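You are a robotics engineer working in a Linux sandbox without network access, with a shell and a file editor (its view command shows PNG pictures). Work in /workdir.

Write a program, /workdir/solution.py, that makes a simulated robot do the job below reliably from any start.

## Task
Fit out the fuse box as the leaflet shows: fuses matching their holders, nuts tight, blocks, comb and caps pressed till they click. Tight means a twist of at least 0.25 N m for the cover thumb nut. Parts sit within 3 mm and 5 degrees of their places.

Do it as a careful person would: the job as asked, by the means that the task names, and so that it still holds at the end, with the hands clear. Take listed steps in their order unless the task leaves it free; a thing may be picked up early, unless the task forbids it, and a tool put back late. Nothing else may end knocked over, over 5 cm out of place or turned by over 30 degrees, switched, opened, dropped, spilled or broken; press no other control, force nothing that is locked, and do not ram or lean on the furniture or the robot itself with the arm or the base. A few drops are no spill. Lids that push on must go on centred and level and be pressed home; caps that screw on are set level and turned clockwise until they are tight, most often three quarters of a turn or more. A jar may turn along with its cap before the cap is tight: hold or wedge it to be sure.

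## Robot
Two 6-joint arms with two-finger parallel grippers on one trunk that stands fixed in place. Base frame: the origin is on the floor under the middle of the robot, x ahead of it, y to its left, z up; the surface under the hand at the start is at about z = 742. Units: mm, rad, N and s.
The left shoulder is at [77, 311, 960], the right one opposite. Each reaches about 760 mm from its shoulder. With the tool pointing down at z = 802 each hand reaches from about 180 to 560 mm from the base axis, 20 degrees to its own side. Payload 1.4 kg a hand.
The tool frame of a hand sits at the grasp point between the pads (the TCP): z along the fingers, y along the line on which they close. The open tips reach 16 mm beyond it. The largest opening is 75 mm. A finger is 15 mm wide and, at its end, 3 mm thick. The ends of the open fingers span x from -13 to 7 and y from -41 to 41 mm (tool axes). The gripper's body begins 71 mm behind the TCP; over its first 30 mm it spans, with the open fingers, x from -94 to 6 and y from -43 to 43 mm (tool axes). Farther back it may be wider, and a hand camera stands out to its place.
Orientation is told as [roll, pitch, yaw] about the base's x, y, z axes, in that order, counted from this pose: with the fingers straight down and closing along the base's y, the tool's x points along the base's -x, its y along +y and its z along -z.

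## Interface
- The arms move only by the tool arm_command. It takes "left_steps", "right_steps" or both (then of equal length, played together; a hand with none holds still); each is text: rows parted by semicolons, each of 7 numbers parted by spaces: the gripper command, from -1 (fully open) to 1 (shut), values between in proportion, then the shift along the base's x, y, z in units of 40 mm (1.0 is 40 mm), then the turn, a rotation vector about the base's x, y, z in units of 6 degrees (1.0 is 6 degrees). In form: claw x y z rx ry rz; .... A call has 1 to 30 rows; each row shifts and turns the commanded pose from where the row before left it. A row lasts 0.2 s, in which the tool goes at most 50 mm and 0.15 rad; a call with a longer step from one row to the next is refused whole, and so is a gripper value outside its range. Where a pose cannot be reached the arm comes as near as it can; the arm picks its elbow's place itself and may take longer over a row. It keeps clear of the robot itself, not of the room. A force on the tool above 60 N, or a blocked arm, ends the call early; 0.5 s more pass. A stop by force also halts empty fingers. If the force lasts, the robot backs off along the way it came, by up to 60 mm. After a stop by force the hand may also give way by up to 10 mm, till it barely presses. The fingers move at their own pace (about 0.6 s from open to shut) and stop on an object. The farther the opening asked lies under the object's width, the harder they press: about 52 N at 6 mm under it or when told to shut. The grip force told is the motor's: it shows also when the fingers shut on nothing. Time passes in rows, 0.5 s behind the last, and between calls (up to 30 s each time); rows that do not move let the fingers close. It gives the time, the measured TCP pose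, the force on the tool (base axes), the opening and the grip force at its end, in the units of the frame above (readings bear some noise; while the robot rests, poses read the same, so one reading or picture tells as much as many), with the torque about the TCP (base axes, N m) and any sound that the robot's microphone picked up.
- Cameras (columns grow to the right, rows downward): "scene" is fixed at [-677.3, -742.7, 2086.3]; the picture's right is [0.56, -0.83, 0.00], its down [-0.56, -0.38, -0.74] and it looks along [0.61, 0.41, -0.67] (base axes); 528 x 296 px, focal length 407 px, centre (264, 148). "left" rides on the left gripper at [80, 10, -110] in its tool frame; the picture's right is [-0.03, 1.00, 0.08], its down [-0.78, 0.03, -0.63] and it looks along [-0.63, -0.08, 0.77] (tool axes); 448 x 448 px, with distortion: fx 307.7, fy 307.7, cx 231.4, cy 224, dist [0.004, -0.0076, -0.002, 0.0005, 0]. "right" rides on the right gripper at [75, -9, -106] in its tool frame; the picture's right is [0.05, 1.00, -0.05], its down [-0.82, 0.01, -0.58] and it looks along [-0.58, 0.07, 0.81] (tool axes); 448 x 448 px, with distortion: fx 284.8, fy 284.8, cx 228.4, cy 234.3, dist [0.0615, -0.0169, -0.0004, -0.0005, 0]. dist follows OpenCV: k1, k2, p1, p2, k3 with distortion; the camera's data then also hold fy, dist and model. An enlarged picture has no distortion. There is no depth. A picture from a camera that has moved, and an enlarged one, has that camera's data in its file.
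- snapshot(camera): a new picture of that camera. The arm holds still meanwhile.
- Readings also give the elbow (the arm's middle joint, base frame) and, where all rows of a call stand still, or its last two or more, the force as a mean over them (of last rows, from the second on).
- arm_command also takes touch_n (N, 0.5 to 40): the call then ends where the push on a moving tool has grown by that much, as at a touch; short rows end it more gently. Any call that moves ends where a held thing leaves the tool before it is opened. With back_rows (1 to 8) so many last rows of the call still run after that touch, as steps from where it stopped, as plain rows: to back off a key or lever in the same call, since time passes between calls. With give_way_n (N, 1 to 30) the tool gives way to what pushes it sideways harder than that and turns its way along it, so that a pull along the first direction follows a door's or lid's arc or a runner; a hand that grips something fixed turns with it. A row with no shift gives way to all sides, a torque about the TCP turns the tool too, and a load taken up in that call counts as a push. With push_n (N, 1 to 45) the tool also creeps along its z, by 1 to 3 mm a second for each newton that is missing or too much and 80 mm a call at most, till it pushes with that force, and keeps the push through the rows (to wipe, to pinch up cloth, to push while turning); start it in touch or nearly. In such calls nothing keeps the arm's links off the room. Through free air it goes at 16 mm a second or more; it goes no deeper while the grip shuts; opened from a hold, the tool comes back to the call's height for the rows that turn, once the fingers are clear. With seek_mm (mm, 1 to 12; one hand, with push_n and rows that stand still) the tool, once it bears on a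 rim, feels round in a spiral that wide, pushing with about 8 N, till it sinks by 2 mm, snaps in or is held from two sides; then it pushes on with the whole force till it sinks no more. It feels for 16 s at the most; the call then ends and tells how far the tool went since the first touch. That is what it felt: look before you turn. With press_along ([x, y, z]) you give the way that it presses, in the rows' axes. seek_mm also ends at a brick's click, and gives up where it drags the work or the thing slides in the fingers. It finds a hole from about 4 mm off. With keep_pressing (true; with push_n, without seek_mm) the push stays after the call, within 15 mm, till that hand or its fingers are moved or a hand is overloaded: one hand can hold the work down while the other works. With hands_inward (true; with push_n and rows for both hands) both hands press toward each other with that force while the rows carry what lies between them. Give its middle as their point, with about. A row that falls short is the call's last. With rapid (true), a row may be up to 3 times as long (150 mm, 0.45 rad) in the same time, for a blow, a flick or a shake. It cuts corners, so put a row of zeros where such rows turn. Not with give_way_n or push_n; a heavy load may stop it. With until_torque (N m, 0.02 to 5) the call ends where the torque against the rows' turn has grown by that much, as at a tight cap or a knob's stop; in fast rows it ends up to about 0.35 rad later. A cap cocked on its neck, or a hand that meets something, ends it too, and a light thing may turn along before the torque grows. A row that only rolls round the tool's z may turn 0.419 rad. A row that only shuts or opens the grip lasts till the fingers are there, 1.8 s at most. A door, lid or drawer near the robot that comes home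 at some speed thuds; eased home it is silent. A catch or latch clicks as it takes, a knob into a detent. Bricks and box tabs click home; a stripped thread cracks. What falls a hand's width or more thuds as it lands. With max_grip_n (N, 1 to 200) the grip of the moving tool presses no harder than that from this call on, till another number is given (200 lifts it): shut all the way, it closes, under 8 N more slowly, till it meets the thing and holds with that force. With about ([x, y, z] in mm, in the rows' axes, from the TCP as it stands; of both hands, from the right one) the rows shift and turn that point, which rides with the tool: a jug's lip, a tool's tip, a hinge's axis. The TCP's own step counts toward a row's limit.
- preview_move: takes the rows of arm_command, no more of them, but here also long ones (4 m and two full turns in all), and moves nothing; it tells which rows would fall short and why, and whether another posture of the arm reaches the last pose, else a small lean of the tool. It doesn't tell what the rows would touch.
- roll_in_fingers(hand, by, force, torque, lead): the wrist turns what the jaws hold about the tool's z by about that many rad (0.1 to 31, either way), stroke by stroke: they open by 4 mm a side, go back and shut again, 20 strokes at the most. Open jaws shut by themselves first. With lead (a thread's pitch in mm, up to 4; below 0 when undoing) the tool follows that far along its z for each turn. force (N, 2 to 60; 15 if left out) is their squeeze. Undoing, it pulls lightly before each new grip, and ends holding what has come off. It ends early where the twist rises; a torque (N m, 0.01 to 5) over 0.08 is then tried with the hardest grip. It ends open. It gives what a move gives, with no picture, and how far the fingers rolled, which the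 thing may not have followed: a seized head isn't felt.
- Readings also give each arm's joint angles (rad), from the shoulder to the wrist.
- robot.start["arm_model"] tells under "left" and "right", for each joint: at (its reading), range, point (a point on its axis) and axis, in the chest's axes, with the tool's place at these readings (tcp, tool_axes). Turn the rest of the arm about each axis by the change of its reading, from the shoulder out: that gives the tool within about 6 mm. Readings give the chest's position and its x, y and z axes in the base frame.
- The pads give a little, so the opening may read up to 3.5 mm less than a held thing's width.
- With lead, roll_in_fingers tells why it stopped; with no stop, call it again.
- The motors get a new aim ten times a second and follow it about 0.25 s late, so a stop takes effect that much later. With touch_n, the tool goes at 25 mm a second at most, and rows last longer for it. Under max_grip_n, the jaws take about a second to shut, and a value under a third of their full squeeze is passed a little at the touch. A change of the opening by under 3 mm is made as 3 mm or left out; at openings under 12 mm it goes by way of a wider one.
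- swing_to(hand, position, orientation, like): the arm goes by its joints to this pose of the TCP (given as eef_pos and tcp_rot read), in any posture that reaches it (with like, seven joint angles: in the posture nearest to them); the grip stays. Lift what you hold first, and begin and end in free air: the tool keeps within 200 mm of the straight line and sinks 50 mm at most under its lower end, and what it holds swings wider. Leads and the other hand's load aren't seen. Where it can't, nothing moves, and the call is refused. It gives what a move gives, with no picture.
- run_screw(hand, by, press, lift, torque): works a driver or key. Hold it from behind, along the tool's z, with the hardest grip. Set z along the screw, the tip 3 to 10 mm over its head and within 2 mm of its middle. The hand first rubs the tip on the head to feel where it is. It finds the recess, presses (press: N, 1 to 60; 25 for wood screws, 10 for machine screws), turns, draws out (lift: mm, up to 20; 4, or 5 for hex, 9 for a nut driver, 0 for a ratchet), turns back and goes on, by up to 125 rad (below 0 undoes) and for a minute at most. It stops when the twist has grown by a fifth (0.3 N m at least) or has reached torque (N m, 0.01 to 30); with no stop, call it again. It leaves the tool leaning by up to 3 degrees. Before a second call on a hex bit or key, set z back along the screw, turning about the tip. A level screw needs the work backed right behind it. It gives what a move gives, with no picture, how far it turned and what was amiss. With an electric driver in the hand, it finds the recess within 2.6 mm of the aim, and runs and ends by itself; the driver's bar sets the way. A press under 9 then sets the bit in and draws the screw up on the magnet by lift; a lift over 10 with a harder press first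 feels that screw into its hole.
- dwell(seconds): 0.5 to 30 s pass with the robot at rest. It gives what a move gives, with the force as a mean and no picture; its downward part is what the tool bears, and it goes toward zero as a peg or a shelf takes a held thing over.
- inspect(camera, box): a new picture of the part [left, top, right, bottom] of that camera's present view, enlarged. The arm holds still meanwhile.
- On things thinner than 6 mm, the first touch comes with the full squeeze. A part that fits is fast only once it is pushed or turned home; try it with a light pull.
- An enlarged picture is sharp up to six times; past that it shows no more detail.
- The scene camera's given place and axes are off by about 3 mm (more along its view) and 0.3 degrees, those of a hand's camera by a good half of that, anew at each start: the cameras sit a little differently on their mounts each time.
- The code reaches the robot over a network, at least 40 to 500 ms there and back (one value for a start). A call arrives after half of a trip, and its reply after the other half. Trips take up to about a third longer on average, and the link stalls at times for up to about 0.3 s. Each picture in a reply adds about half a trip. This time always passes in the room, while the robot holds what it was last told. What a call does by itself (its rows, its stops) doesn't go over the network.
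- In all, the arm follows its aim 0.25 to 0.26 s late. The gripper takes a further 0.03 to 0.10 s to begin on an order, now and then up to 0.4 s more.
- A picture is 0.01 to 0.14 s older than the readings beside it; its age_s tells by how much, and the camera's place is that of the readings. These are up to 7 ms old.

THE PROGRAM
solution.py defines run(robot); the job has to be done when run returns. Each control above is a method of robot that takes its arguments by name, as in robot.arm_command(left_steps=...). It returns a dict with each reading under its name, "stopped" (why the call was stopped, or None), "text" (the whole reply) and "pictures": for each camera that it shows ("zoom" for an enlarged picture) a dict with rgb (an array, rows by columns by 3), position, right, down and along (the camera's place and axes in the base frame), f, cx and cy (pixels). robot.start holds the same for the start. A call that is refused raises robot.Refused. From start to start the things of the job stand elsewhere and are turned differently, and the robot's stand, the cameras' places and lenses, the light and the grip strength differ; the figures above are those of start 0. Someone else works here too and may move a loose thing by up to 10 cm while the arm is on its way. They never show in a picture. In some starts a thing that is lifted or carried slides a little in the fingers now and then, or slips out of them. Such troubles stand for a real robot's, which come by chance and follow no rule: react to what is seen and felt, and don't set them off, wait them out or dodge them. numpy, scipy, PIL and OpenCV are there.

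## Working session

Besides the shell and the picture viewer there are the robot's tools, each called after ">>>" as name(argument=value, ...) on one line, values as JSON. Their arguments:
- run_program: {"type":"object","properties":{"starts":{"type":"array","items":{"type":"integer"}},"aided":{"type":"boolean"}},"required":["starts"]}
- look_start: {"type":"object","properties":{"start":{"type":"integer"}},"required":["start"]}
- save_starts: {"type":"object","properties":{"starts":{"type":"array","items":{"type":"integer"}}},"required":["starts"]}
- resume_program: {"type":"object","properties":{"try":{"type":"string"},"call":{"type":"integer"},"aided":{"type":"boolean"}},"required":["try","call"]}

Start 0 reads:
time: 0.0
left_eef_pos: [265.1, 462.3, 988.1]
left_tcp_rot: [0.014, 0.0, 0.001]
left_contact_force: [-0.4, 0.2, -0.5]
left_ft_torque: [0.01, 0.01, 0.03]
left_finger_gap: 75.1
left_grasp_force: 0.0
left_joint angles: [-0.571, 0.089, 0.0, 1.7, 1.344, 1.581, -0.569]
left_elbow: [97.1, 323.9, 1223.1]
right_eef_pos: [300.4, -144.2, 1012.6]
right_tcp_rot: [0.006, 0.0, 0.002]
right_contact_force: [0.5, -0.3, -1.2]
right_ft_torque: [0.02, 0.0, 0.0]
right_finger_gap: 75.1
right_grasp_force: 0.1
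right_joint angles: [0.499, 0.206, 0.0, 1.47, 1.464, 1.566, 0.497]
right_elbow: [125.0, -265.0, 1218.1]
chest position: [0.0, 0.0, 960.1]
chest axes: [[1.0, 0.0003, 0.0], [-0.0003, 1.0, 0.0], [0.0, 0.0, 1.0]]
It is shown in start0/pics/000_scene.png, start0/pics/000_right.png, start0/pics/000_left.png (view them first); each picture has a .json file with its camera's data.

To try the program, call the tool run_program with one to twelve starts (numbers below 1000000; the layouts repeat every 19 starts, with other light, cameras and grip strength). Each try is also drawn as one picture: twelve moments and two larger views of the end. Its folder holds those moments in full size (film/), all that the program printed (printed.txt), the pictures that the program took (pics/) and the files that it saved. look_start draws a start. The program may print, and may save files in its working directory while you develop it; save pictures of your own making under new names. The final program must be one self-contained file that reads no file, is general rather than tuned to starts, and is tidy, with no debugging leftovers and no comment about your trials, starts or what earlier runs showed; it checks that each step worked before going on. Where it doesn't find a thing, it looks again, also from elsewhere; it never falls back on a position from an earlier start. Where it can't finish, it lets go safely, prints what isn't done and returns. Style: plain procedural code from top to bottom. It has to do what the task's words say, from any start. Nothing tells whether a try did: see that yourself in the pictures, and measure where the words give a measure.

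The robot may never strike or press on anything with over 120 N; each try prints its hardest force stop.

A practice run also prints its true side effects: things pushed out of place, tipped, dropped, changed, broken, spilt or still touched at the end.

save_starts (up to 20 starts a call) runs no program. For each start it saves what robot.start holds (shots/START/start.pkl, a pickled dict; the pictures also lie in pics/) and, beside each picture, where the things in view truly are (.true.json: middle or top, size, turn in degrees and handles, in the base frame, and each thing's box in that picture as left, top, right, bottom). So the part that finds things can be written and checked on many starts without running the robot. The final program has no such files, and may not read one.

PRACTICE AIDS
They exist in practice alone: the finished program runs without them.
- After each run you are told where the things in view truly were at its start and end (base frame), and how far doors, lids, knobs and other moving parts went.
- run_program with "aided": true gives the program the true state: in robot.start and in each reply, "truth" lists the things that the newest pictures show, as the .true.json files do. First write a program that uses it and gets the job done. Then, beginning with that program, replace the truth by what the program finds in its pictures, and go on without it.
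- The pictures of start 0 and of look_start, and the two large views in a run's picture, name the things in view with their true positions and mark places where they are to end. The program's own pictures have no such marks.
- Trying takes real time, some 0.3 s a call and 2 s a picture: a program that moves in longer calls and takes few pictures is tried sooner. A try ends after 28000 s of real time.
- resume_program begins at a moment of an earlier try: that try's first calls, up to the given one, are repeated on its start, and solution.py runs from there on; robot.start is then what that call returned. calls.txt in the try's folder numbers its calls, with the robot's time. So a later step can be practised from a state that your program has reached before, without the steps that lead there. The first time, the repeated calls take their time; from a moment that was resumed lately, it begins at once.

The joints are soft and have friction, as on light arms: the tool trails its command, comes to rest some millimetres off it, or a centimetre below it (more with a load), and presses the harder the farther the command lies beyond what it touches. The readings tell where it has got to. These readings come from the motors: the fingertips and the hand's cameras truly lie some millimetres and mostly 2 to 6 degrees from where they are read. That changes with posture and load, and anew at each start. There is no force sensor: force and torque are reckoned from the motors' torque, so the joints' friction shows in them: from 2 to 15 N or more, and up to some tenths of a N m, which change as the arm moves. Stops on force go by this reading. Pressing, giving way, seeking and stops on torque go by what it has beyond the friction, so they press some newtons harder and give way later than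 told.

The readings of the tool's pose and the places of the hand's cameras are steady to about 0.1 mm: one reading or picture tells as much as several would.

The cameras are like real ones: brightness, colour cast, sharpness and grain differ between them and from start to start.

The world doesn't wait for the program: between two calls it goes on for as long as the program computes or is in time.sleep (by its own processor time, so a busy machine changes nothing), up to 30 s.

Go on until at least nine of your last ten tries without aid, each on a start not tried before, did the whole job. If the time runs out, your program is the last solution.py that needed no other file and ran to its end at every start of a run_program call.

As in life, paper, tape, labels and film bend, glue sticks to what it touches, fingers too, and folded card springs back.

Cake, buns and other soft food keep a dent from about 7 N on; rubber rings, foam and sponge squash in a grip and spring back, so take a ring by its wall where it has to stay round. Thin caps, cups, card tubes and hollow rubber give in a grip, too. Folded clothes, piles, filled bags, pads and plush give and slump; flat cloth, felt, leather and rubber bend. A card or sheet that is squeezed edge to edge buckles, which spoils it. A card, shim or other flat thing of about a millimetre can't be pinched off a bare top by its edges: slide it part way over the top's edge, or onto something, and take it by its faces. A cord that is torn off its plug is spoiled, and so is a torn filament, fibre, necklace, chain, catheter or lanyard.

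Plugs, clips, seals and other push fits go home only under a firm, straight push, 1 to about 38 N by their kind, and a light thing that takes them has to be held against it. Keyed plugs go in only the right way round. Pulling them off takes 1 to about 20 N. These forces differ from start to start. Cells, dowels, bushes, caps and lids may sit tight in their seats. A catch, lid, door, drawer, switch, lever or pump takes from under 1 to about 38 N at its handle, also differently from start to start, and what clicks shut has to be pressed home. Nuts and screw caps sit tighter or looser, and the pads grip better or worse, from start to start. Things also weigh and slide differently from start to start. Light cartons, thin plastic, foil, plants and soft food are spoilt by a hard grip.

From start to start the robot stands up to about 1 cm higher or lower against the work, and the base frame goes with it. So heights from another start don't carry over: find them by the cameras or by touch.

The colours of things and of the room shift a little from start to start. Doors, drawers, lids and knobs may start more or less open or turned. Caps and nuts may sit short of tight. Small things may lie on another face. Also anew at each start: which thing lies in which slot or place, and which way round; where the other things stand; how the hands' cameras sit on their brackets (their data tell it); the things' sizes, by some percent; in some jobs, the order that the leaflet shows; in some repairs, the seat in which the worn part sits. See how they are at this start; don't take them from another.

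```bash
cd /workdir && ls -laR . | head -50 && cat start0/pics/*.json; nproc; free -g; python3 -V
```

```text
.:
total 16
drwxr-xr-x  4 agent agent 4096 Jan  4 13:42 .
drwxr-xr-x 22 root  root  4096 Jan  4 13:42 ..
drwxr-xr-x  2 agent agent 4096 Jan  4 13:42 pics
drwxr-xr-x  3 agent agent 4096 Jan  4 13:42 start0

./pics:
total 8
drwxr-xr-x 2 agent agent 4096 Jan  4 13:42 .
drwxr-xr-x 4 agent agent 4096 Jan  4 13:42 ..

./start0:
total 12
drwxr-xr-x 3 agent agent 4096 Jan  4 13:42 .
drwxr-xr-x 4 agent agent 4096 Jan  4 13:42 ..
drwxr-xr-x 2 agent agent 4096 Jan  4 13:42 pics

./start0/pics:
total 844
drwxr-xr-x 2 agent agent   4096 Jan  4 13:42 .
drwxr-xr-x 3 agent agent   4096 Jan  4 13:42 ..
-rw-r--r-- 1 agent agent    274 Jan  1  1970 000_left.json
-rw-r--r-- 1 agent agent 264813 Jan  1  1970 000_left.png
-rw-r--r-- 1 agent agent    276 Jan  1  1970 000_right.json
-rw-r--r-- 1 agent agent 290766 Jan  1  1970 000_right.png
-rw-r--r-- 1 agent agent    198 Jan  1  1970 000_scene.json
-rw-r--r-- 1 agent agent 284665 Jan  1  1970 000_scene.png
{"position": [185.5, 471.5, 1099.1], "right": [0.0253, 0.9978, -0.0616], "down": [0.7744, 0.0194, 0.6324], "along": [0.6321, -0.0637, -0.7722], "f": 307.7, "cx": 231.4, "cy": 224.0, "fy": 307.7, "dist": [0.004, -0.0076, -0.002, 0.0005, 0], "model": "radial", "age_s": 0.022}{"position": [223.7, -154.7, 1118.4], "right": [-0.0502, 0.9971, 0.0566], "down": [0.8153, 0.0082, 0.579], "along": [0.5769, 0.0753, -0.8134], "f": 284.8, "cx": 228.4, "cy": 234.3, "fy": 284.8, "dist": [0.0615, -0.0169, -0.0004, -0.0005, 0], "model": "radial", "age_s": 0.044}{"position": [-677.3, -742.7, 2086.3], "right": [0.5581, -0.8298, 0.0], "down": [-0.5578, -0.3752, -0.7403], "along": [0.6143, 0.4132, -0.6723], "f": 406.6, "cx": 264.0, "cy": 148.0, "age_s":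 0.058}2
               total        used        free      shared  buff/cache   available
Mem:               3           0           3           0           0           3
Swap:              0           0           0
Python 3.13.15
```

View /workdir/start0/pics/000_scene.png

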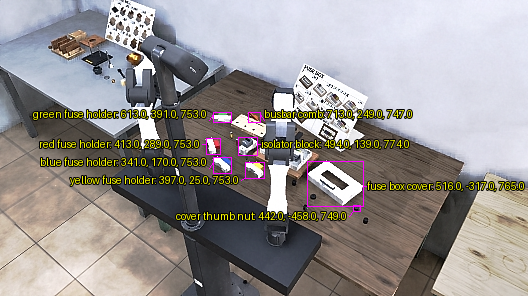

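View /workdir/start0/pics/000_right.png

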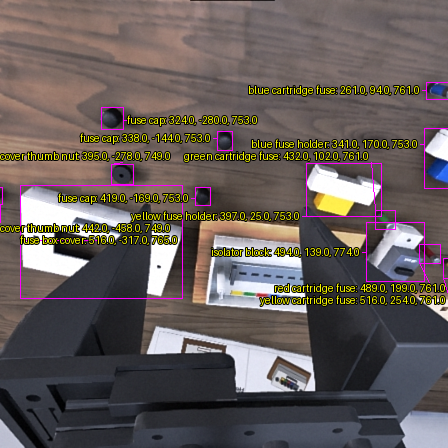

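View /workdir/start0/pics/000_left.png

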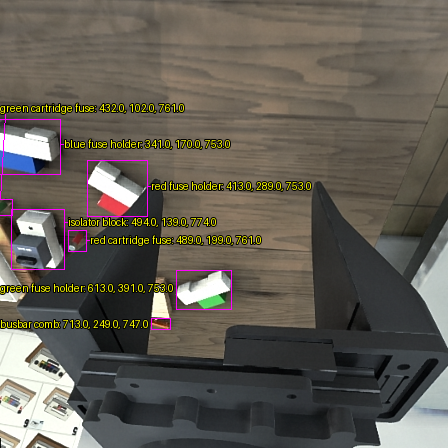

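>>> save_starts(starts=[0,1,2,3,4,5,6,7,8,9,10,11,12,13,14,15,16,17,18])

```text
shots/0: start.pkl, pics/000_scene.true.json, pics/000_right.true.json, pics/000_left.true.json
shots/1: start.pkl, pics/000_scene.true.json, pics/000_right.true.json, pics/000_left.true.json
shots/2: start.pkl, pics/000_scene.true.json, pics/000_right.true.json, pics/000_left.true.json
shots/3: start.pkl, pics/000_scene.true.json, pics/000_right.true.json, pics/000_left.true.json
shots/4: start.pkl, pics/000_scene.true.json, pics/000_right.true.json, pics/000_left.true.json
shots/5: start.pkl, pics/000_scene.true.json, pics/000_right.true.json, pics/000_left.true.json
shots/6: start.pkl, pics/000_scene.true.json, pics/000_right.true.json, pics/000_left.true.json
shots/7: start.pkl, pics/000_scene.true.json, pics/000_right.true.json, pics/000_left.true.json
shots/8: start.pkl, pics/000_scene.true.json, pics/000_right.true.json, pics/000_left.true.json
shots/9: start.pkl, pics/000_scene.true.json, pics/000_right.true.json, pics/000_left.true.json
shots/10: start.pkl, pics/000_scene.true.json, pics/000_right.true.json, pics/000_left.true.json
shots/11: start.pkl, pics/000_scene.true.json, pics/000_right.true.json, pics/000_left.true.json
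shots/12: start.pkl, pics/000_scene.true.json, pics/000_right.true.json, pics/000_left.true.json
shots/13: start.pkl, pics/000_scene.true.json, pics/000_right.true.json, pics/000_left.true.json
shots/14: start.pkl, pics/000_scene.true.json, pics/000_right.true.json, pics/000_left.true.json
shots/15: start.pkl, pics/000_scene.true.json, pics/000_right.true.json, pics/000_left.true.json
shots/16: start.pkl, pics/000_scene.true.json, pics/000_right.true.json, pics/000_left.true.json
shots/17: start.pkl, pics/000_scene.true.json, pics/000_right.true.json, pics/000_left.true.json
shots/18: start.pkl, pics/000_scene.true.json, pics/000_right.true.json, pics/000_left.true.json
```

>>> look_start(start=1)

```text
time: 0.0
left_eef_pos: [333.1, 212.3, 959.0]
left_tcp_rot: [-0.01, -0.009, 0.0]
left_contact_force: [0.4, -0.2, 0.1]
left_ft_torque: [-0.04, 0.0, 0.02]
left_finger_gap: 75.0
left_grasp_force: 0.1
left_joint angles: [0.265, 0.209, 0.0, 1.676, 1.246, 1.562, 0.265]
left_elbow: [132.2, 280.0, 1218.1]
right_eef_pos: [266.4, -58.6, 958.2]
right_tcp_rot: [0.0, -0.003, 0.003]
right_contact_force: [0.4, -1.0, -0.3]
right_ft_torque: [-0.02, 0.01, -0.04]
right_finger_gap: 75.0
right_grasp_force: 0.1
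right_joint angles: [0.768, 0.29, 0.0, 1.578, 1.272, 1.573, 0.764]
right_elbow: [129.0, -234.0, 1213.0]
chest position: [-0.1, 0.1, 960.1]
chest axes: [[1.0, 0.0, 0.0], [0.0, 1.0, 0.0], [0.0, 0.0, 1.0]]
pictures: runs/002_start1/pics/000_scene.png, runs/002_start1/pics/000_right.png, runs/002_start1/pics/000_left.png
```

```bash
cd /workdir && for f in shots/0/pics/*.true.json; do echo $f; cat $f; echo; done; python3 -c "
import pickle
d=pickle.load(open('shots/0/start.pkl','rb'))
for k,v in d.items():
    if k!='pictures': print(k, repr(v))
for k,v in d['pictures'].items():
    print(k,{a:(b if a!='rgb' else b.shape) for a,b in v.items()})
"; pip list 2>/dev/null
```

```text
shots/0/pics/000_left.true.json
{"time_s": 0.0, "things": [{"name": "blue cartridge fuse", "centre": [261.0, 94.0, 761.0], "size": [11.0, 11.0, 39.0], "yaw": -180.0, "tilt": 0, "foot_top_z": [742.0, 781.0]}, {"name": "red cartridge fuse", "centre": [489.0, 199.0, 761.0], "size": [11.0, 11.0, 39.0], "yaw": 162.0, "tilt": 0, "foot_top_z": [742.0, 781.0], "box": [68, 230, 86, 251]}, {"name": "green cartridge fuse", "centre": [432.0, 102.0, 761.0], "size": [11.0, 11.0, 39.0], "yaw": 7.0, "tilt": 0, "foot_top_z": [742.0, 781.0], "box": [-2, 199, 12, 215]}, {"name": "yellow cartridge fuse", "centre": [516.0, 254.0, 761.0], "size": [11.0, 11.0, 39.0], "yaw": -91.0, "tilt": 0, "foot_top_z": [742.0, 781.0]}, {"name": "fuse box cover", "centre": [516.0, -317.0, 765.0], "size": [210.0, 128.0, 47.0], "yaw": -105.0, "tilt": 0, "foot_top_z": [742.0, 789.0]}, {"name": "blue fuse holder", "centre": [341.0, 170.0, 753.0], "size": [22.0, 93.0, 56.0], "yaw": -3.0, "tilt": 90, "foot_top_z": [742.0, 764.0], "box": [-2, 119, 60, 174]}, {"name": "fuse cap", "centre": [419.0, -169.0, 753.0], "size": [20.0, 20.0, 22.0], "yaw":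 125.0, "tilt": 0, "foot_top_z": [742.0, 763.0]}, {"name": "red fuse holder", "centre": [413.0, 289.0, 753.0], "size": [22.0, 93.0, 56.0], "yaw": -28.0, "tilt": 90, "foot_top_z": [742.0, 764.0], "box": [87, 160, 147, 216]}, {"name": "green fuse holder", "centre": [613.0, 391.0, 753.0], "size": [22.0, 93.0, 56.0], "yaw": 39.0, "tilt": 90, "foot_top_z": [742.0, 764.0], "box": [176, 270, 231, 309]}, {"name": "fuse cap", "centre": [338.0, -144.0, 753.0], "size": [20.0, 20.0, 22.0], "yaw": -1.0, "tilt": 0, "foot_top_z": [742.0, 763.0]}, {"name": "yellow fuse holder", "centre": [397.0, 25.0, 753.0], "size": [22.0, 93.0, 56.0], "yaw": -1.0, "tilt": 90, "foot_top_z": [742.0, 764.0]}, {"name": "fuse cap", "centre": [324.0, -280.0, 753.0], "size": [20.0, 20.0, 22.0], "yaw": 19.0, "tilt": 0, "foot_top_z": [742.0, 763.0]}, {"name": "isolator block", "centre": [494.0, 139.0, 774.0], "size": [37.0, 93.0, 65.0], "yaw": -99.0, "tilt": 0, "foot_top_z": [742.0, 807.0], "box": [11, 209, 64, 269]}, {"name": "busbar comb", "centre": [713.0, 249.0, 747.0], "size": [112.0, 10.0, 27.0], "yaw": 67.0, "tilt": 90, "foot_top_z": [742.0, 752.0], "box": [151, 318, 170, 329]}, {"name": "cover thumb nut", "centre": [395.0, -278.0, 749.0], "size": [26.0, 26.0, 14.0], "yaw": -25.0, "tilt": 0, "foot_top_z": [742.0, 756.0]}, {"name": "cover thumb nut", "centre": [442.0, -458.0, 749.0], "size": [26.0, 26.0, 14.0], "yaw": 48.0, "tilt": 0, "foot_top_z": [742.0, 756.0]}]}
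shots/0/pics/000_right.true.json
{"time_s": 0.0, "things": [{"name": "blue cartridge fuse", "centre": [261.0, 94.0, 761.0], "size": [11.0, 11.0, 39.0], "yaw": -180.0, "tilt": 0, "foot_top_z": [742.0, 781.0], "box": [426, 82, 458, 99]}, {"name": "red cartridge fuse", "centre": [489.0, 199.0, 761.0], "size": [11.0, 11.0, 39.0], "yaw": 162.0, "tilt": 0, "foot_top_z": [742.0, 781.0], "box": [419, 244, 440, 263]}, {"name": "green cartridge fuse", "centre": [432.0, 102.0, 761.0], "size": [11.0, 11.0, 39.0], "yaw": 7.0, "tilt": 0, "foot_top_z": [742.0, 781.0], "box": [375, 210, 395, 229]}, {"name": "yellow cartridge fuse", "centre": [516.0, 254.0, 761.0], "size": [11.0, 11.0, 39.0], "yaw": -91.0, "tilt": 0, "foot_top_z": [742.0, 781.0], "box": [443, 258, 462, 278]}, {"name": "fuse box cover", "centre": [516.0, -317.0, 765.0], "size": [210.0, 128.0, 47.0], "yaw": -105.0, "tilt": 0, "foot_top_z": [742.0, 789.0], "box": [20, 185, 182, 298]}, {"name": "blue fuse holder", "centre": [341.0, 170.0, 753.0], "size": [22.0, 93.0, 56.0], "yaw": -3.0, "tilt": 90, "foot_top_z": [742.0, 764.0], "box": [424, 128, 463, 188]}, {"name": "fuse cap", "centre": [419.0, -169.0, 753.0], "size": [20.0, 20.0, 22.0], "yaw": 125.0, "tilt": 0, "foot_top_z": [742.0, 763.0], "box": [195, 187, 210, 205]}, {"name": "red fuse holder", "centre": [413.0, 289.0, 753.0], "size": [22.0, 93.0, 56.0], "yaw": -28.0, "tilt": 90, "foot_top_z": [742.0, 764.0]}, {"name": "green fuse holder", "centre": [613.0, 391.0, 753.0], "size": [22.0, 93.0, 56.0], "yaw": 39.0, "tilt": 90, "foot_top_z": [742.0, 764.0]}, {"name": "fuse cap", "centre": [338.0, -144.0, 753.0], "size": [20.0, 20.0, 22.0], "yaw": -1.0, "tilt": 0, "foot_top_z": [742.0, 763.0], "box": [217, 131, 232, 150]}, {"name": "yellow fuse holder", "centre": [397.0, 25.0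, 753.0], "size": [22.0, 93.0, 56.0], "yaw": -1.0, "tilt": 90, "foot_top_z": [742.0, 764.0], "box": [306, 163, 381, 216]}, {"name": "fuse cap", "centre": [324.0, -280.0, 753.0], "size": [20.0, 20.0, 22.0], "yaw": 19.0, "tilt": 0, "foot_top_z": [742.0, 763.0], "box": [101, 107, 123, 129]}, {"name": "isolator block", "centre": [494.0, 139.0, 774.0], "size": [37.0, 93.0, 65.0], "yaw": -99.0, "tilt": 0, "foot_top_z": [742.0, 807.0], "box": [366, 222, 424, 281]}, {"name": "busbar comb", "centre": [713.0, 249.0, 747.0], "size": [112.0, 10.0, 27.0], "yaw": 67.0, "tilt": 90, "foot_top_z": [742.0, 752.0]}, {"name": "cover thumb nut", "centre": [395.0, -278.0, 749.0], "size": [26.0, 26.0, 14.0], "yaw": -25.0, "tilt": 0, "foot_top_z": [742.0, 756.0], "box": [111, 164, 133, 184]}, {"name": "cover thumb nut", "centre": [442.0, -458.0, 749.0], "size": [26.0, 26.0, 14.0], "yaw": 48.0, "tilt": 0, "foot_top_z": [742.0, 756.0], "box": [-6, 187, 2, 204]}]}
shots/0/pics/000_scene.true.json
{"time_s": 0.0, "things": [{"name": "blue cartridge fuse", "centre": [261.0, 94.0, 761.0], "size": [11.0, 11.0, 39.0], "yaw": -180.0, "tilt": 0, "foot_top_z": [742.0, 781.0]}, {"name": "red cartridge fuse", "centre": [489.0, 199.0, 761.0], "size": [11.0, 11.0, 39.0], "yaw": 162.0, "tilt": 0, "foot_top_z": [742.0, 781.0]}, {"name": "green cartridge fuse", "centre": [432.0, 102.0, 761.0], "size": [11.0, 11.0, 39.0], "yaw": 7.0, "tilt": 0, "foot_top_z": [742.0, 781.0]}, {"name": "yellow cartridge fuse", "centre": [516.0, 254.0, 761.0], "size": [11.0, 11.0, 39.0], "yaw": -91.0, "tilt": 0, "foot_top_z": [742.0, 781.0]}, {"name": "fuse box cover", "centre": [516.0, -317.0, 765.0], "size": [210.0, 128.0, 47.0], "yaw": -105.0, "tilt": 0, "foot_top_z": [742.0, 789.0], "box": [307, 161, 363, 206]}, {"name": "blue fuse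 holder", "centre": [341.0, 170.0, 753.0], "size": [22.0, 93.0, 56.0], "yaw": -3.0, "tilt": 90, "foot_top_z": [742.0, 764.0], "box": [213, 157, 231, 173]}, {"name": "fuse cap", "centre": [419.0, -169.0, 753.0], "size": [20.0, 20.0, 22.0], "yaw": 125.0, "tilt": 0, "foot_top_z": [742.0, 763.0]}, {"name": "red fuse holder", "centre": [413.0, 289.0, 753.0], "size": [22.0, 93.0, 56.0], "yaw": -28.0, "tilt": 90, "foot_top_z": [742.0, 764.0], "box": [206, 138, 220, 154]}, {"name": "green fuse holder", "centre": [613.0, 391.0, 753.0], "size": [22.0, 93.0, 56.0], "yaw": 39.0, "tilt": 90, "foot_top_z": [742.0, 764.0], "box": [213, 112, 231, 122]}, {"name": "fuse cap", "centre": [338.0, -144.0, 753.0], "size": [20.0, 20.0, 22.0], "yaw": -1.0, "tilt": 0, "foot_top_z": [742.0, 763.0]}, {"name": "yellow fuse holder", "centre": [397.0, 25.0, 753.0], "size": [22.0, 93.0, 56.0], "yaw": -1.0, "tilt": 90, "foot_top_z": [742.0, 764.0], "box": [245, 162, 264, 178]}, {"name": "fuse cap", "centre": [324.0, -280.0, 753.0], "size": [20.0, 20.0, 22.0], "yaw": 19.0, "tilt": 0, "foot_top_z": [742.0, 763.0]}, {"name": "isolator block", "centre": [494.0, 139.0, 774.0], "size": [37.0, 93.0, 65.0], "yaw": -99.0, "tilt": 0, "foot_top_z": [742.0, 807.0], "box": [238, 137, 257, 155]}, {"name": "busbar comb", "centre": [713.0, 249.0, 747.0], "size": [112.0, 10.0, 27.0], "yaw": 67.0, "tilt": 90, "foot_top_z": [742.0, 752.0], "box": [248, 112, 260, 122]}, {"name": "cover thumb nut", "centre": [395.0, -278.0, 749.0], "size": [26.0, 26.0, 14.0], "yaw": -25.0, "tilt": 0, "foot_top_z": [742.0, 756.0]}, {"name": "cover thumb nut", "centre": [442.0, -458.0, 749.0], "size": [26.0, 26.0, 14.0], "yaw": 48.0, "tilt": 0, "foot_top_z": [742.0, 756.0], "box": [353, 205, 360, 211]}]}
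stopped None
text 'time: 0.0\nleft_eef_pos: [265.1, 462.3, 988.1]\nleft_tcp_rot: [0.014, 0.0, 0.001]\nleft_contact_force: [-0.4, 0.2, -0.5]\nleft_ft_torque: [0.01, 0.01, 0.03]\nleft_finger_gap: 75.1\nleft_grasp_force: 0.0\nleft_joint angles: [-0.571, 0.089, 0.0, 1.7, 1.344, 1.581, -0.569]\nleft_elbow: [97.1, 323.9, 1223.1]\nright_eef_pos: [300.4, -144.2, 1012.6]\nright_tcp_rot: [0.006, 0.0, 0.002]\nright_contact_force: [0.5, -0.3, -1.2]\nright_ft_torque: [0.02, 0.0, 0.0]\nright_finger_gap: 75.1\nright_grasp_force: 0.1\nright_joint angles: [0.499, 0.206, 0.0, 1.47, 1.464, 1.566, 0.497]\nright_elbow: [125.0, -265.0, 1218.1]\nchest position: [0.0, 0.0, 960.1]\nchest axes: [[1.0, 0.0003, 0.0], [-0.0003, 1.0, 0.0], [0.0, 0.0, 1.0]]'
time 0.0
left_eef_pos [265.1, 462.3, 988.1]
left_tcp_rot [0.014, 0.0, 0.001]
left_contact_force [-0.4, 0.2, -0.5]
left_ft_torque [0.01, 0.01, 0.03]
left_finger_gap 75.1
left_grasp_force 0.0
left_joint angles [-0.571, 0.089, 0.0, 1.7, 1.344, 1.581, -0.569]
left_elbow [97.1, 323.9, 1223.1]
right_eef_pos [300.4, -144.2, 1012.6]
right_tcp_rot [0.006, 0.0, 0.002]
right_contact_force [0.5, -0.3, -1.2]
right_ft_torque [0.02, 0.0, 0.0]
right_finger_gap 75.1
right_grasp_force 0.1
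right_joint angles [0.499, 0.206, 0.0, 1.47, 1.464, 1.566, 0.497]
right_elbow [125.0, -265.0, 1218.1]
chest position [0.0, 0.0, 960.1]
chest axes [[1.0, 0.0003, 0.0], [-0.0003, 1.0, 0.0], [0.0, 0.0, 1.0]]
arm_model {'left': {'at': [-0.57107, 0.08919, 0.0, 1.70047, 1.34443, 1.58162, -0.56968], 'range': [[-2.58309, 3.01942], [-1.53589, 2.05949], [0.0, 0.0], [0.03491, 3.05433], [-1.53589, 1.53589], [0.03491, 3.10669], [-2.05949, 2.05949]], 'point': [[60.0, 300.0, -40.9], [76.8, 310.8, 0.0], [76.8, 310.8, 0.0], [96.6, 323.5, 262.9], [308.8, 459.8, 268.3], [342.5, 481.5, 194.6], [309.3, 460.6, 159.0]], 'axis': [[0.0, 0.0, -1.0], [-0.5405, 0.8413, 0.0], [0.0, 0.0, 0.0], [-0.5405, 0.8413, 0.0], [-0.5405, 0.8413, 0.0], [0.8413, 0.5405, 0.0075], [-0.0004, -0.0132, 0.9999]], 'slides': [False, False, False, False, False, False, False], 'tcp': [265.3, 462.3, 28.0], 'tool_axes': [[-1.0, -0.0014, -0.0004], [-0.0014, 0.9999, 0.0132], [0.0004, 0.0132, -0.9999]]}, 'right': {'at': [0.49882, 0.2056, 0.0, 1.46869, 1.4652, 1.56608, 0.4969], 'range': [[-2.58309, 3.01942], [-1.53589, 2.05949], [0.0, 0.0], [0.03491, 3.05433], [-1.53589, 1.53589], [0.03491, 3.10669], [-2.05949, 2.05949]], 'point': [[60.0, -300.0, -40.9], [77.6, -290.4, 0.0], [77.6, -290.4, 0.0], [124.9, -264.6, 258.4], [344.3, -145.1, 292.8], [379.1, -126.1, 218.9], [344.4, -144.8, 183.5]], 'axis': [[0.0, 0.0, 1.0], [-0.4784, 0.8781, 0.0], [0.0, 0.0, 0.0], [-0.4784, 0.8781, 0.0], [-0.4784, 0.8781, 0.0], [-0.8781, -0.4784, -0.0022], [-0.0003, 0.0052, -1.0]], 'slides': [False, False, False, False, False, False, False], 'tcp': [300.4, -144.3, 52.5], 'tool_axes': [[-1.0, -0.002, 0.0003], [-0.002, 1.0, 0.0052], [-0.0003, 0.0052, -1.0]]}}
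scene {'position': array([-677.3, -742.7, 2086.3]), 'right': array([ 0.5581, -0.8298,  0.    ]), 'down': array([-0.5578, -0.3752, -0.7403]), 'along': array([ 0.6143,  0.4132, -0.6723]), 'f': 406.6, 'cx': 264.0, 'cy': 148.0, 'age_s': 0.058, 'rgb': (296, 528, 3)}
right {'position': array([ 223.7, -154.7, 1118.4]), 'right': array([-0.0502,  0.9971,  0.0566]), 'down': array([0.8153, 0.0082, 0.579 ]), 'along': array([ 0.5769,  0.0753, -0.8134]), 'f': 284.8, 'cx': 228.4, 'cy': 234.3, 'fy': 284.8, 'dist': array([ 0.0615, -0.0169, -0.0004, -0.0005,  0.    ]), 'model': 'radial', 'age_s': 0.044, 'rgb': (448, 448, 3)}
left {'position': array([ 185.5,  471.5, 1099.1]), 'right': array([ 0.0253,  0.9978, -0.0616]), 'down': array([0.7744, 0.0194, 0.6324]), 'along': array([ 0.6321, -0.0637, -0.7722]), 'f': 307.7, 'cx': 231.4, 'cy': 224.0, 'fy': 307.7, 'dist': array([ 0.004 , -0.0076, -0.002 ,  0.0005,  0.    ]), 'model': 'radial', 'age_s': 0.022, 'rgb': (448, 448, 3)}
```

View /workdir/runs/002_start1/pics/000_scene.png

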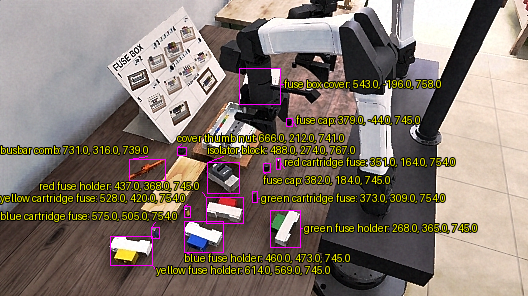

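```bash
cd /workdir && mkdir -p tools v && cat > tools/mont.py <<'E'
import sys, cv2, numpy as np
def mont(ims, cols, scale=1.0, labels=None):
    h=max(i.shape[0] for i in ims); w=max(i.shape[1] for i in ims)
    rows=(len(ims)+cols-1)//cols
    M=np.zeros((rows*h,cols*w,3),np.uint8)
    for k,i in enumerate(ims):
        r,c=divmod(k,cols)
        M[r*h:r*h+i.shape[0],c*w:c*w+i.shape[1]]=i
        if labels: cv2.putText(M,str(labels[k]),(c*w+3,r*h+int(16/min(scale,1))),0,0.5/min(scale,1),(0,255,255),1 if scale>=1 else 2)
    if scale!=1: M=cv2.resize(M,None,fx=scale,fy=scale,interpolation=cv2.INTER_AREA if scale<1 else cv2.INTER_CUBIC)
    return M
if __name__=='__main__':
    out,cols,scale=sys.argv[1],int(sys.argv[2]),float(sys.argv[3])
    fs=sys.argv[4:]
    cv2.imwrite(out,mont([cv2.imread(f) for f in fs],cols,scale,[('/'.join(f.split('/')[1:]))[-30:] for f in fs]))
E
python3 tools/mont.py v/a.png 3 1 $(for i in 0 1 2 3 4 5 6 7 8 9 10 11; do echo shots/$i/pics/000_scene.png; done)
python3 tools/mont.py v/b.png 3 1 $(for i in 12 13 14 15 16 17 18; do echo shots/$i/pics/000_scene.png; done)
python3 - <<'E'
import json,pickle
for i in range(19):
    d=pickle.load(open(f'shots/{i}/start.pkl','rb'))
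    t=json.load(open(f'shots/{i}/pics/000_scene.true.json'))['things']
    print('==',i,d['left_eef_pos'],d['right_eef_pos'],d['pictures']['scene']['position'],d['pictures']['scene']['f'])
    for x in t: print('  ',x['name'][:18].ljust(18),*[int(a) for a in x['centre']],'|',*[int(a) for a in x['size']],'|',int(x['yaw']),x['tilt'],{k:v for k,v in x.items() if k not in('name','centre','size','yaw','tilt','box','foot_top_z')} or '')
E
python3 -c "import cv2,scipy,numpy;print(cv2.__version__,scipy.__version__,numpy.__version__)"; python3 -c "import matplotlib"; python3 -c "import torch"; which gcc g++ cc
```

```text
== 0 [265.1, 462.3, 988.1] [300.4, -144.2, 1012.6] [-677.3 -742.7 2086.3] 406.6
   blue cartridge fus 261 94 761 | 11 11 39 | -180 0 
   red cartridge fuse 489 199 761 | 11 11 39 | 162 0 
   green cartridge fu 432 102 761 | 11 11 39 | 7 0 
   yellow cartridge f 516 254 761 | 11 11 39 | -91 0 
   fuse box cover     516 -317 765 | 210 128 47 | -105 0 
   blue fuse holder   341 170 753 | 22 93 56 | -3 90 
   fuse cap           419 -169 753 | 20 20 22 | 125 0 
   red fuse holder    413 289 753 | 22 93 56 | -28 90 
   green fuse holder  613 391 753 | 22 93 56 | 39 90 
   fuse cap           338 -144 753 | 20 20 22 | -1 0 
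   yellow fuse holder 397 25 753 | 22 93 56 | -1 90 
   fuse cap           324 -280 753 | 20 20 22 | 19 0 
   isolator block     494 139 774 | 37 93 65 | -99 0 
   busbar comb        713 249 747 | 112 10 27 | 67 90 
   cover thumb nut    395 -278 749 | 26 26 14 | -25 0 
   cover thumb nut    442 -458 749 | 26 26 14 | 48 0 
== 1 [333.1, 212.3, 959.0] [266.4, -58.6, 958.2] [ 147.5  845.5 1552.7] 341.9
   blue cartridge fus 575 505 754 | 11 11 41 | 88 0 
   red cartridge fuse 351 164 754 | 11 11 41 | 94 0 
   green cartridge fu 373 309 754 | 11 11 41 | 36 0 
   yellow cartridge f 528 420 754 | 11 11 41 | -110 0 
   fuse box cover     543 -196 758 | 219 133 49 | -77 0 
   blue fuse holder   460 473 745 | 23 97 58 | -92 90 
   fuse cap           457 -249 745 | 20 20 23 | 135 0 
   red fuse holder    437 368 745 | 23 97 58 | 96 90 
   fuse cap           382 184 745 | 20 20 23 | 81 0 
   green fuse holder  268 365 745 | 23 97 58 | 174 90 
   yellow fuse holder 614 569 745 | 23 97 58 | -79 90 
   fuse cap           379 -44 745 | 20 20 23 | -69 0 
   isolator block     488 274 767 | 38 97 68 | -108 0 
   busbar comb        731 316 739 | 117 11 28 | 59 90 
   cover thumb nut    363 -252 741 | 27 27 15 | -57 0 
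   cover thumb nut    666 212 741 | 27 27 15 | -96 0 
== 2 [244.0, 599.5, 959.3] [271.3, -21.9, 959.2] [ -25.  -511.6 1976.4] 384.8
   red cartridge fuse 444 589 754 | 10 10 38 | -2 0 
   green cartridge fu 418 646 754 | 10 10 38 | -116 0 
   yellow cartridge f 289 185 754 | 10 10 38 | 39 0 
   fuse box cover     530 -151 758 | 206 125 46 | -79 0 
   blue fuse holder   413 466 762 | 22 91 55 | -77 0 
   red fuse holder    442 316 762 | 22 91 55 | -53 0 
   fuse cap           644 2 746 | 19 19 21 | -54 0 
   green fuse holder  576 547 746 | 22 91 55 | -81 90 
   fuse cap           366 -207 746 | 19 19 21 | -3 0 
   yellow fuse holder 308 539 746 | 22 91 55 | -58 90 
   fuse cap           497 -313 746 | 19 19 21 | 67 0 
   isolator block     283 373 753 | 36 91 64 | 78 90 
   busbar comb        691 450 740 | 110 10 26 | -3 90 
   cover thumb nut    376 -78 742 | 25 25 14 | 99 0 
   cover thumb nut    663 -104 742 | 25 25 14 | 52 0 
   fuse box base      511 121 780 | 252 182 90 | -86 0 
== 3 [294.6, 559.4, 960.1] [319.1, -98.3, 959.3] [ 423.2 -570.  1691.5] 266.7
   blue cartridge fus 473 571 755 | 11 11 39 | -37 0 
   green cartridge fu 426 454 755 | 11 11 39 | 8 0 
   yellow cartridge f 412 397 755 | 11 11 39 | -107 0 
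   fuse box cover     609 -160 759 | 209 127 47 | -84 0 
   blue fuse holder   340 527 747 | 22 92 55 | -3 90 
   fuse cap           717 -72 746 | 19 19 22 | -124 0 
   red fuse holder    420 306 747 | 22 92 55 | 2 90 
   fuse cap           741 -273 746 | 19 19 22 | -118 0 
   green fuse holder  436 81 747 | 22 92 55 | 138 90 
   yellow fuse holder 670 605 747 | 22 92 55 | -149 90 
   fuse cap           439 -301 746 | 19 19 22 | 118 0 
   isolator block     520 297 768 | 37 92 65 | -98 0 
   busbar comb        506 408 741 | 112 10 27 | 143 90 
   cover thumb nut    586 -303 743 | 26 26 14 | -44 0 
   cover thumb nut    479 -46 743 | 26 26 14 | -47 0 
   fuse box base      599 123 782 | 257 185 92 | -84 0 
== 4 [267.6, 459.4, 984.7] [258.0, -467.5, 957.1] [-279.4 -798.4 1814.8] 406.6
   blue cartridge fus 466 159 754 | 10 10 36 | -42 0 
   red cartridge fuse 722 -9 754 | 10 10 36 | 8 0 
   green cartridge fu 601 433 754 | 10 10 36 | 56 0 
   yellow cartridge f 556 411 754 | 10 10 36 | -49 0 
   fuse box cover     580 -353 758 | 196 119 44 | -88 0 
   blue fuse holder   475 246 746 | 21 86 52 | -176 90 
   fuse cap           430 -451 746 | 18 18 20 | -124 0 
   red fuse holder    446 520 746 | 21 86 52 | 100 90 
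   fuse cap           477 -222 746 | 18 18 20 | -153 0 
   green fuse holder  304 306 746 | 21 86 52 | -128 90 
   fuse cap           325 -197 746 | 18 18 20 | -29 0 
   yellow fuse holder 767 249 746 | 21 86 52 | 162 90 
   isolator block     382 -51 753 | 34 86 60 | -7 90 
   busbar comb        328 125 741 | 105 10 25 | 35 90 
   cover thumb nut    328 -255 743 | 24 24 13 | 123 0 
   cover thumb nut    515 -520 743 | 24 24 13 | 50 0 
== 5 [311.4, 118.1, 1001.4] [285.2, -172.5, 1010.0] [   78.9 -1088.6  1583.7] 406.6
   blue cartridge fus 733 16 757 | 10 10 37 | -9 0 
   red cartridge fuse 492 129 757 | 10 10 37 | -172 0 
   green cartridge fu 456 78 757 | 10 10 37 | -96 0 
   yellow cartridge f 394 99 757 | 10 10 37 | 77 0 
   fuse box cover     668 -246 761 | 201 122 45 | -89 0 
   blue fuse holder   413 -9 749 | 21 89 53 | 0 90 
   fuse cap           393 -211 749 | 19 19 21 | -148 0 
   red fuse holder    552 258 765 | 21 89 53 | -40 0 
   fuse cap           579 -382 749 | 19 19 21 | 7 0 
   green fuse holder  575 362 749 | 21 89 53 | 9 90 
   fuse cap           527 -289 749 | 19 19 21 | 71 0 
   yellow fuse holder 382 236 749 | 21 89 53 | 22 90 
   fuse cap           416 -132 749 | 19 19 21 | 152 0 
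   isolator block     441 401 756 | 35 89 62 | 136 90 
   busbar comb        785 381 744 | 107 10 26 | 86 90 
   cover thumb nut    714 -407 745 | 25 25 14 | -53 0 
== 6 [302.1, 141.9, 962.2] [265.3, -459.7, 961.7] [ 327.3 -573.8 1748.6] 330.7
   blue cartridge fus 673 128 758 | 10 10 38 | -53 0 
   red cartridge fuse 638 451 758 | 10 10 38 | -80 0 
   fuse box cover     547 -213 761 | 203 124 45 | -83 0 
   blue fuse holder   407 320 749 | 22 90 54 | -101 90 
   fuse cap           382 -352 749 | 19 19 21 | 175 0 
   red fuse holder    364 -6 749 | 22 90 54 | -11 90 
   fuse cap           407 -193 749 | 19 19 21 | -40 0 
   green fuse holder  287 322 749 | 22 90 54 | -173 90 
   fuse cap           341 -150 749 | 19 19 21 | 174 0 
   yellow fuse holder 624 502 749 | 22 90 54 | -89 90 
   fuse cap           690 -429 749 | 19 19 21 | 179 0 
   isolator block     360 192 770 | 36 90 63 | -83 0 
   busbar comb        415 411 744 | 109 10 26 | -179 90 
   cover thumb nut    660 -97 746 | 25 25 14 | -155 0 
   cover thumb nut    719 -310 746 | 25 25 14 | 145 0 
   fuse box base      538 53 783 | 249 180 89 | -87 0 
== 7 [288.6, 425.7, 957.4] [306.6, -248.6, 978.8] [-219.2 -576.7 1988.2] 406.4
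   blue cartridge fus 411 314 753 | 10 10 36 | 104 0 
   red cartridge fuse 568 489 753 | 10 10 36 | -47 0 
   fuse box cover     582 -302 757 | 191 116 43 | -87 0 
   blue fuse holder   507 354 746 | 20 84 51 | -33 90 
   fuse cap           481 -445 745 | 18 18 20 | 18 0 
   red fuse holder    482 190 761 | 20 84 51 | -89 0 
   fuse cap           417 -284 745 | 18 18 20 | -110 0 
   green fuse holder  321 315 746 | 20 84 51 | -120 90 
   fuse cap           356 -63 745 | 18 18 20 | -3 0 
   yellow fuse holder 485 258 761 | 20 84 51 | -112 0 
   fuse cap           240 -378 745 | 18 18 20 | 106 0 
   isolator block     321 48 752 | 33 84 59 | 164 90 
   busbar comb        713 166 740 | 102 9 24 | 85 90 
   cover thumb nut    477 -380 742 | 23 23 13 | 126 0 
   cover thumb nut    330 -328 742 | 23 23 13 | 22 0 
   fuse box base      506 -34 778 | 234 169 84 | -114 0 
== 8 [272.8, 453.5, 963.1] [298.8, -149.0, 994.3] [ 113.7 -643.2 1511.1] 336.4
   blue cartridge fus 485 189 759 | 10 10 36 | -123 0 
   yellow cartridge f 459 144 759 | 10 10 36 | 46 0 
   fuse box cover     579 -288 763 | 192 117 43 | 89 0 
   blue fuse holder   484 270 752 | 20 85 51 | -86 90 
   fuse cap           369 -67 751 | 18 18 20 | -5 0 
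   red fuse holder    333 34 752 | 20 85 51 | -58 90 
   fuse cap           352 -408 751 | 18 18 20 | -93 0 
   green fuse holder  357 128 752 | 20 85 51 | -24 90 
   fuse cap           411 -332 751 | 18 18 20 | 60 0 
   yellow fuse holder 364 368 752 | 20 85 51 | -32 90 
   fuse cap           347 -318 751 | 18 18 20 | 55 0 
   isolator block     748 167 758 | 34 85 59 | -89 90 
   busbar comb        278 202 746 | 103 9 24 | -44 90 
   cover thumb nut    381 -237 748 | 24 24 13 | 12 0 
   cover thumb nut    439 -239 748 | 24 24 13 | -106 0 
   fuse box base      532 -6 784 | 235 169 84 | -108 0 
== 9 [258.8, 472.4, 960.9] [267.6, -457.3, 960.7] [ 208.4 -606.3 1647.6] 321.5
   blue cartridge fus 446 204 757 | 11 11 40 | -54 0 
   red cartridge fuse 718 394 757 | 11 11 40 | -163 0 
   fuse box cover     597 -255 761 | 214 130 48 | -102 0 
   blue fuse holder   386 376 748 | 23 95 57 | -2 90 
   fuse cap           415 -99 748 | 20 20 22 | 169 0 
   red fuse holder    401 -8 748 | 23 95 57 | -14 90 
   fuse cap           580 -397 748 | 20 20 22 | 165 0 
   green fuse holder  484 238 748 | 23 95 57 | 26 90 
   fuse cap           629 -475 748 | 20 20 22 | -167 0 
   yellow fuse holder 534 549 748 | 23 95 57 | 73 90 
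   fuse cap           529 -446 748 | 20 20 22 | -32 0 
   isolator block     370 160 756 | 37 95 66 | 15 90 
   busbar comb        772 296 742 | 115 11 27 | -37 90 
   cover thumb nut    740 -73 744 | 26 26 15 | 41 0 
   cover thumb nut    386 -162 744 | 26 26 15 | 145 0 
== 10 [289.3, 422.4, 962.1] [327.8, -219.7, 1000.8] [   57.1 -1023.7  1183.5] 390.2
   blue cartridge fus 443 184 758 | 10 10 36 | -99 0 
   red cartridge fuse 440 147 758 | 10 10 36 | -121 0 
   green cartridge fu 598 105 758 | 10 10 36 | -86 0 
   yellow cartridge f 384 -169 758 | 10 10 36 | 21 0 
   fuse box cover     528 -295 762 | 191 116 43 | -76 0 
   blue fuse holder   300 2 750 | 20 84 51 | 27 90 
   fuse cap           613 -184 750 | 18 18 20 | 59 0 
   red fuse holder    338 147 766 | 20 84 51 | -97 0 
   fuse cap           327 -79 750 | 18 18 20 | -89 0 
   green fuse holder  299 245 750 | 20 84 51 | 55 90 
   fuse cap           289 -195 750 | 18 18 20 | -4 0 
   yellow fuse holder 601 458 750 | 20 84 51 | 161 90 
   fuse cap           224 -346 750 | 18 18 20 | -160 0 
   isolator block     343 397 757 | 33 84 59 | -66 90 
   busbar comb        684 288 745 | 102 9 24 | -75 90 
   cover thumb nut    316 -226 747 | 23 23 13 | 65 0 
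== 11 [309.3, 123.0, 995.3] [264.6, -461.2, 966.2] [ 172.1 -805.3 2012. ] 365.0
   blue cartridge fus 381 353 765 | 10 10 36 | -52 0 
   red cartridge fuse 498 405 765 | 10 10 36 | 25 0 
   yellow cartridge f 549 394 765 | 10 10 36 | -34 0 
   fuse box cover     646 -351 768 | 192 117 43 | -19 0 
   fuse cap           367 -470 757 | 18 18 20 | -142 0 
   red fuse holder    274 423 757 | 20 85 51 | 167 90 
   fuse cap           370 -265 757 | 18 18 20 | -176 0 
   green fuse holder  360 169 757 | 20 85 51 | -22 90 
   fuse cap           443 -490 757 | 18 18 20 | -37 0 
   yellow fuse holder 652 17 757 | 20 85 51 | -179 90 
   fuse cap           427 -167 757 | 18 18 20 | -111 0 
   isolator block     284 284 763 | 34 85 59 | -112 90 
   busbar comb        606 348 751 | 103 9 24 | -84 90 
   cover thumb nut    395 -57 753 | 24 24 13 | -157 0 
   fuse box base      511 -8 789 | 235 170 84 | -85 0 
   fuse rack          519 252 756 | 188 85 19 | -91 180 
== 12 [242.9, 486.0, 1020.5] [310.5, -118.4, 957.7] [-403.3 -819.7 1621.4] 406.6
   red cartridge fuse 689 -109 753 | 11 11 39 | -171 0 
   green cartridge fu 687 54 753 | 11 11 39 | -167 0 
   yellow cartridge f 471 384 753 | 11 11 39 | -135 0 
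   fuse box cover     615 -296 757 | 210 128 47 | -108 0 
   blue fuse holder   348 65 744 | 22 93 56 | -168 90 
   fuse cap           715 -50 744 | 20 20 22 | 118 0 
   red fuse holder    533 380 744 | 22 93 56 | -175 90 
   fuse cap           745 -437 744 | 20 20 22 | -105 0 
   green fuse holder  382 313 744 | 22 93 56 | 70 90 
   fuse cap           409 -439 744 | 20 20 22 | -74 0 
   yellow fuse holder 452 505 744 | 22 93 56 | 134 90 
   fuse cap           442 -308 744 | 20 20 22 | -47 0 
   isolator block     512 194 752 | 37 93 65 | -174 90 
   busbar comb        698 445 738 | 112 10 27 | -132 90 
   cover thumb nut    433 -189 741 | 26 26 14 | 24 0 
   cover thumb nut    599 -504 741 | 26 26 14 | -12 0 
== 13 [254.9, 473.7, 1015.3] [250.1, -107.7, 1020.2] [ 113.3 -141.5 1836.4] 351.3
   blue cartridge fus 503 304 763 | 10 10 37 | 79 0 
   red cartridge fuse 377 275 763 | 10 10 37 | 75 0 
   green cartridge fu 328 349 763 | 10 10 37 | -23 0 
   yellow cartridge f 362 176 763 | 10 10 37 | -34 0 
   fuse box cover     637 -204 766 | 199 121 44 | -75 0 
   blue fuse holder   612 551 755 | 21 88 53 | -141 90 
   fuse cap           465 -182 754 | 19 19 21 | 9 0 
   red fuse holder    414 505 755 | 21 88 53 | -177 90 
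   fuse cap           446 -297 754 | 19 19 21 | -152 0 
   green fuse holder  309 119 755 | 21 88 53 | 10 90 
   fuse cap           433 -391 754 | 19 19 21 | -142 0 
   yellow fuse holder 402 361 771 | 21 88 53 | -101 0 
   fuse cap           548 -342 754 | 19 19 21 | 6 0 
   isolator block     483 235 775 | 35 88 62 | -90 0 
   busbar comb        757 339 749 | 106 10 25 | 47 90 
   cover thumb nut    374 8 751 | 24 24 14 | 156 0 
== 14 [366.9, 462.8, 952.2] [303.5, -250.9, 1017.2] [  -7.2 -674.6 2055.8] 406.6
   blue cartridge fus 318 -67 750 | 10 10 38 | -119 0 
   red cartridge fuse 479 218 750 | 10 10 38 | -174 0 
   green cartridge fu 535 149 750 | 10 10 38 | -119 0 
   fuse box cover     515 -287 753 | 206 125 46 | -95 0 
   blue fuse holder   319 328 741 | 22 91 54 | 46 90 
   fuse cap           288 -270 741 | 19 19 21 | -157 0 
   red fuse holder    574 493 741 | 22 91 54 | 153 90 
   fuse cap           691 -459 741 | 19 19 21 | -118 0 
   green fuse holder  253 72 741 | 22 91 54 | -34 90 
   fuse cap           516 -520 741 | 19 19 21 | 18 0 
   yellow fuse holder 467 336 741 | 22 91 54 | -16 90 
   fuse cap           329 -363 741 | 19 19 21 | -48 0 
   isolator block     466 154 762 | 36 91 63 | -82 0 
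   busbar comb        767 329 736 | 110 10 26 | 156 90 
   cover thumb nut    371 -230 738 | 25 25 14 | -117 0 
   cover thumb nut    330 -21 738 | 25 25 14 | 46 0 
== 15 [262.1, 468.5, 958.3] [293.2, -157.6, 1003.6] [-311.2 -669.4 1837.7] 406.6
   blue cartridge fus 750 316 754 | 10 10 38 | -109 0 
   red cartridge fuse 705 345 754 | 10 10 38 | -90 0 
   green cartridge fu 531 203 754 | 10 10 38 | 15 0 
   yellow cartridge f 680 473 754 | 10 10 38 | 170 0 
   fuse box cover     496 -247 758 | 207 126 46 | -109 0 
   blue fuse holder   386 182 746 | 22 91 55 | 168 90 
   fuse cap           355 -318 746 | 19 19 21 | -18 0 
   red fuse holder    376 512 746 | 22 91 55 | -132 90 
   fuse cap           261 -28 746 | 19 19 21 | 157 0 
   green fuse holder  263 279 746 | 22 91 55 | -84 90 
   fuse cap           309 -140 746 | 19 19 21 | 168 0 
   yellow fuse holder 491 308 762 | 22 91 55 | -92 0 
   fuse cap           572 -382 746 | 19 19 21 | 124 0 
   isolator block     425 408 753 | 36 91 64 | 81 90 
   busbar comb        652 13 740 | 110 10 26 | -109 90 
   cover thumb nut    409 -373 742 | 25 25 14 | 12 0 
== 16 [333.6, 208.9, 979.0] [285.0, -425.3, 954.6] [ 182.7 -428.  1733.2] 366.0
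   blue cartridge fus 400 411 754 | 10 10 37 | -156 0 
   red cartridge fuse 657 208 754 | 10 10 37 | 176 0 
   green cartridge fu 702 193 754 | 10 10 37 | 128 0 
   yellow cartridge f 711 88 754 | 10 10 37 | -27 0 
   fuse box cover     572 -135 757 | 197 120 44 | -80 0 
   blue fuse holder   425 351 746 | 21 87 52 | 102 90 
   fuse cap           396 -3 745 | 18 18 20 | 59 0 
   red fuse holder    367 529 746 | 21 87 52 | -115 90 
   fuse cap           652 -283 745 | 18 18 20 | -173 0 
   green fuse holder  317 374 746 | 21 87 52 | -65 90 
   fuse cap           413 -94 745 | 18 18 20 | -12 0 
   yellow fuse holder 302 264 746 | 21 87 52 | 128 90 
   fuse cap           365 -261 745 | 18 18 20 | 154 0 
   isolator block     459 275 766 | 34 87 61 | -80 0 
   cover thumb nut    428 -181 742 | 24 24 14 | 88 0 
   cover thumb nut    399 -134 742 | 24 24 14 | 11 0 
== 17 [285.3, 176.1, 1013.1] [257.9, -90.9, 1008.2] [  56.7 -808.  1303.5] 358.1
   blue cartridge fus 501 358 756 | 10 10 36 | -115 0 
   red cartridge fuse 708 -207 756 | 10 10 36 | -52 0 
   green cartridge fu 458 270 756 | 10 10 36 | -96 0 
   yellow cartridge f 622 392 756 | 10 10 36 | -50 0 
   fuse box cover     678 -357 760 | 193 117 43 | -79 0 
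   blue fuse holder   475 405 748 | 20 85 51 | 67 90 
   fuse cap           415 -364 748 | 18 18 20 | 32 0 
   red fuse holder    411 289 748 | 20 85 51 | 3 90 
   fuse cap           424 -32 748 | 18 18 20 | -172 0 
   green fuse holder  766 427 748 | 20 85 51 | -172 90 
   fuse cap           418 -263 748 | 18 18 20 | 8 0 
   yellow fuse holder 517 130 748 | 20 85 51 | 159 90 
   fuse cap           427 -432 748 | 18 18 20 | -179 0 
   isolator block     385 56 755 | 34 85 59 | -148 90 
   busbar comb        765 197 743 | 103 9 25 | 12 90 
   cover thumb nut    437 -92 745 | 24 24 13 | -51 0 
== 18 [314.7, 355.2, 950.5] [267.2, -343.5, 953.2] [  41.2 -858.8 1940.5] 406.6
   blue cartridge fus 413 -144 748 | 10 10 36 | 130 0 
   red cartridge fuse 660 -214 748 | 10 10 36 | 111 0 
   green cartridge fu 762 298 748 | 10 10 36 | 129 0 
   fuse box cover     673 -403 752 | 196 119 44 | -112 0 
   blue fuse holder   487 155 741 | 21 86 52 | -69 90 
   fuse cap           394 -479 740 | 18 18 20 | -56 0 
   red fuse holder    394 19 741 | 21 86 52 | 169 90 
   fuse cap           413 -359 740 | 18 18 20 | 91 0 
   green fuse holder  509 64 756 | 21 86 52 | 79 0 
   fuse cap           458 -377 740 | 18 18 20 | -26 0 
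   yellow fuse holder 362 207 741 | 21 86 52 | 115 90 
   fuse cap           460 -519 740 | 18 18 20 | 123 0 
   isolator block     436 329 760 | 34 86 60 | 78 0 
   busbar comb        491 444 735 | 104 10 25 | 37 90 
   cover thumb nut    236 -457 737 | 24 24 13 | -157 0 
   cover thumb nut    441 -315 737 | 24 24 13 | 93 0 
4.12.0 1.16.1 2.3.5Traceback (most recent call last):
  File "<string>", line 1, in <module>
    import matplotlib
ModuleNotFoundError: No module named 'matplotlib'
Traceback (most recent call last):
  File "<string>", line 1, in <module>
    import torch
ModuleNotFoundError: No module named 'torch'
which: no gcc in (/usr/local/sbin:/usr/local/bin:/usr/sbin:/usr/bin:/sbin:/bin)
which: no g++ in (/usr/local/sbin:/usr/local/bin:/usr/sbin:/usr/bin:/sbin:/bin)
which: no cc in (/usr/local/sbin:/usr/local/bin:/usr/sbin:/usr/bin:/sbin:/bin)
```

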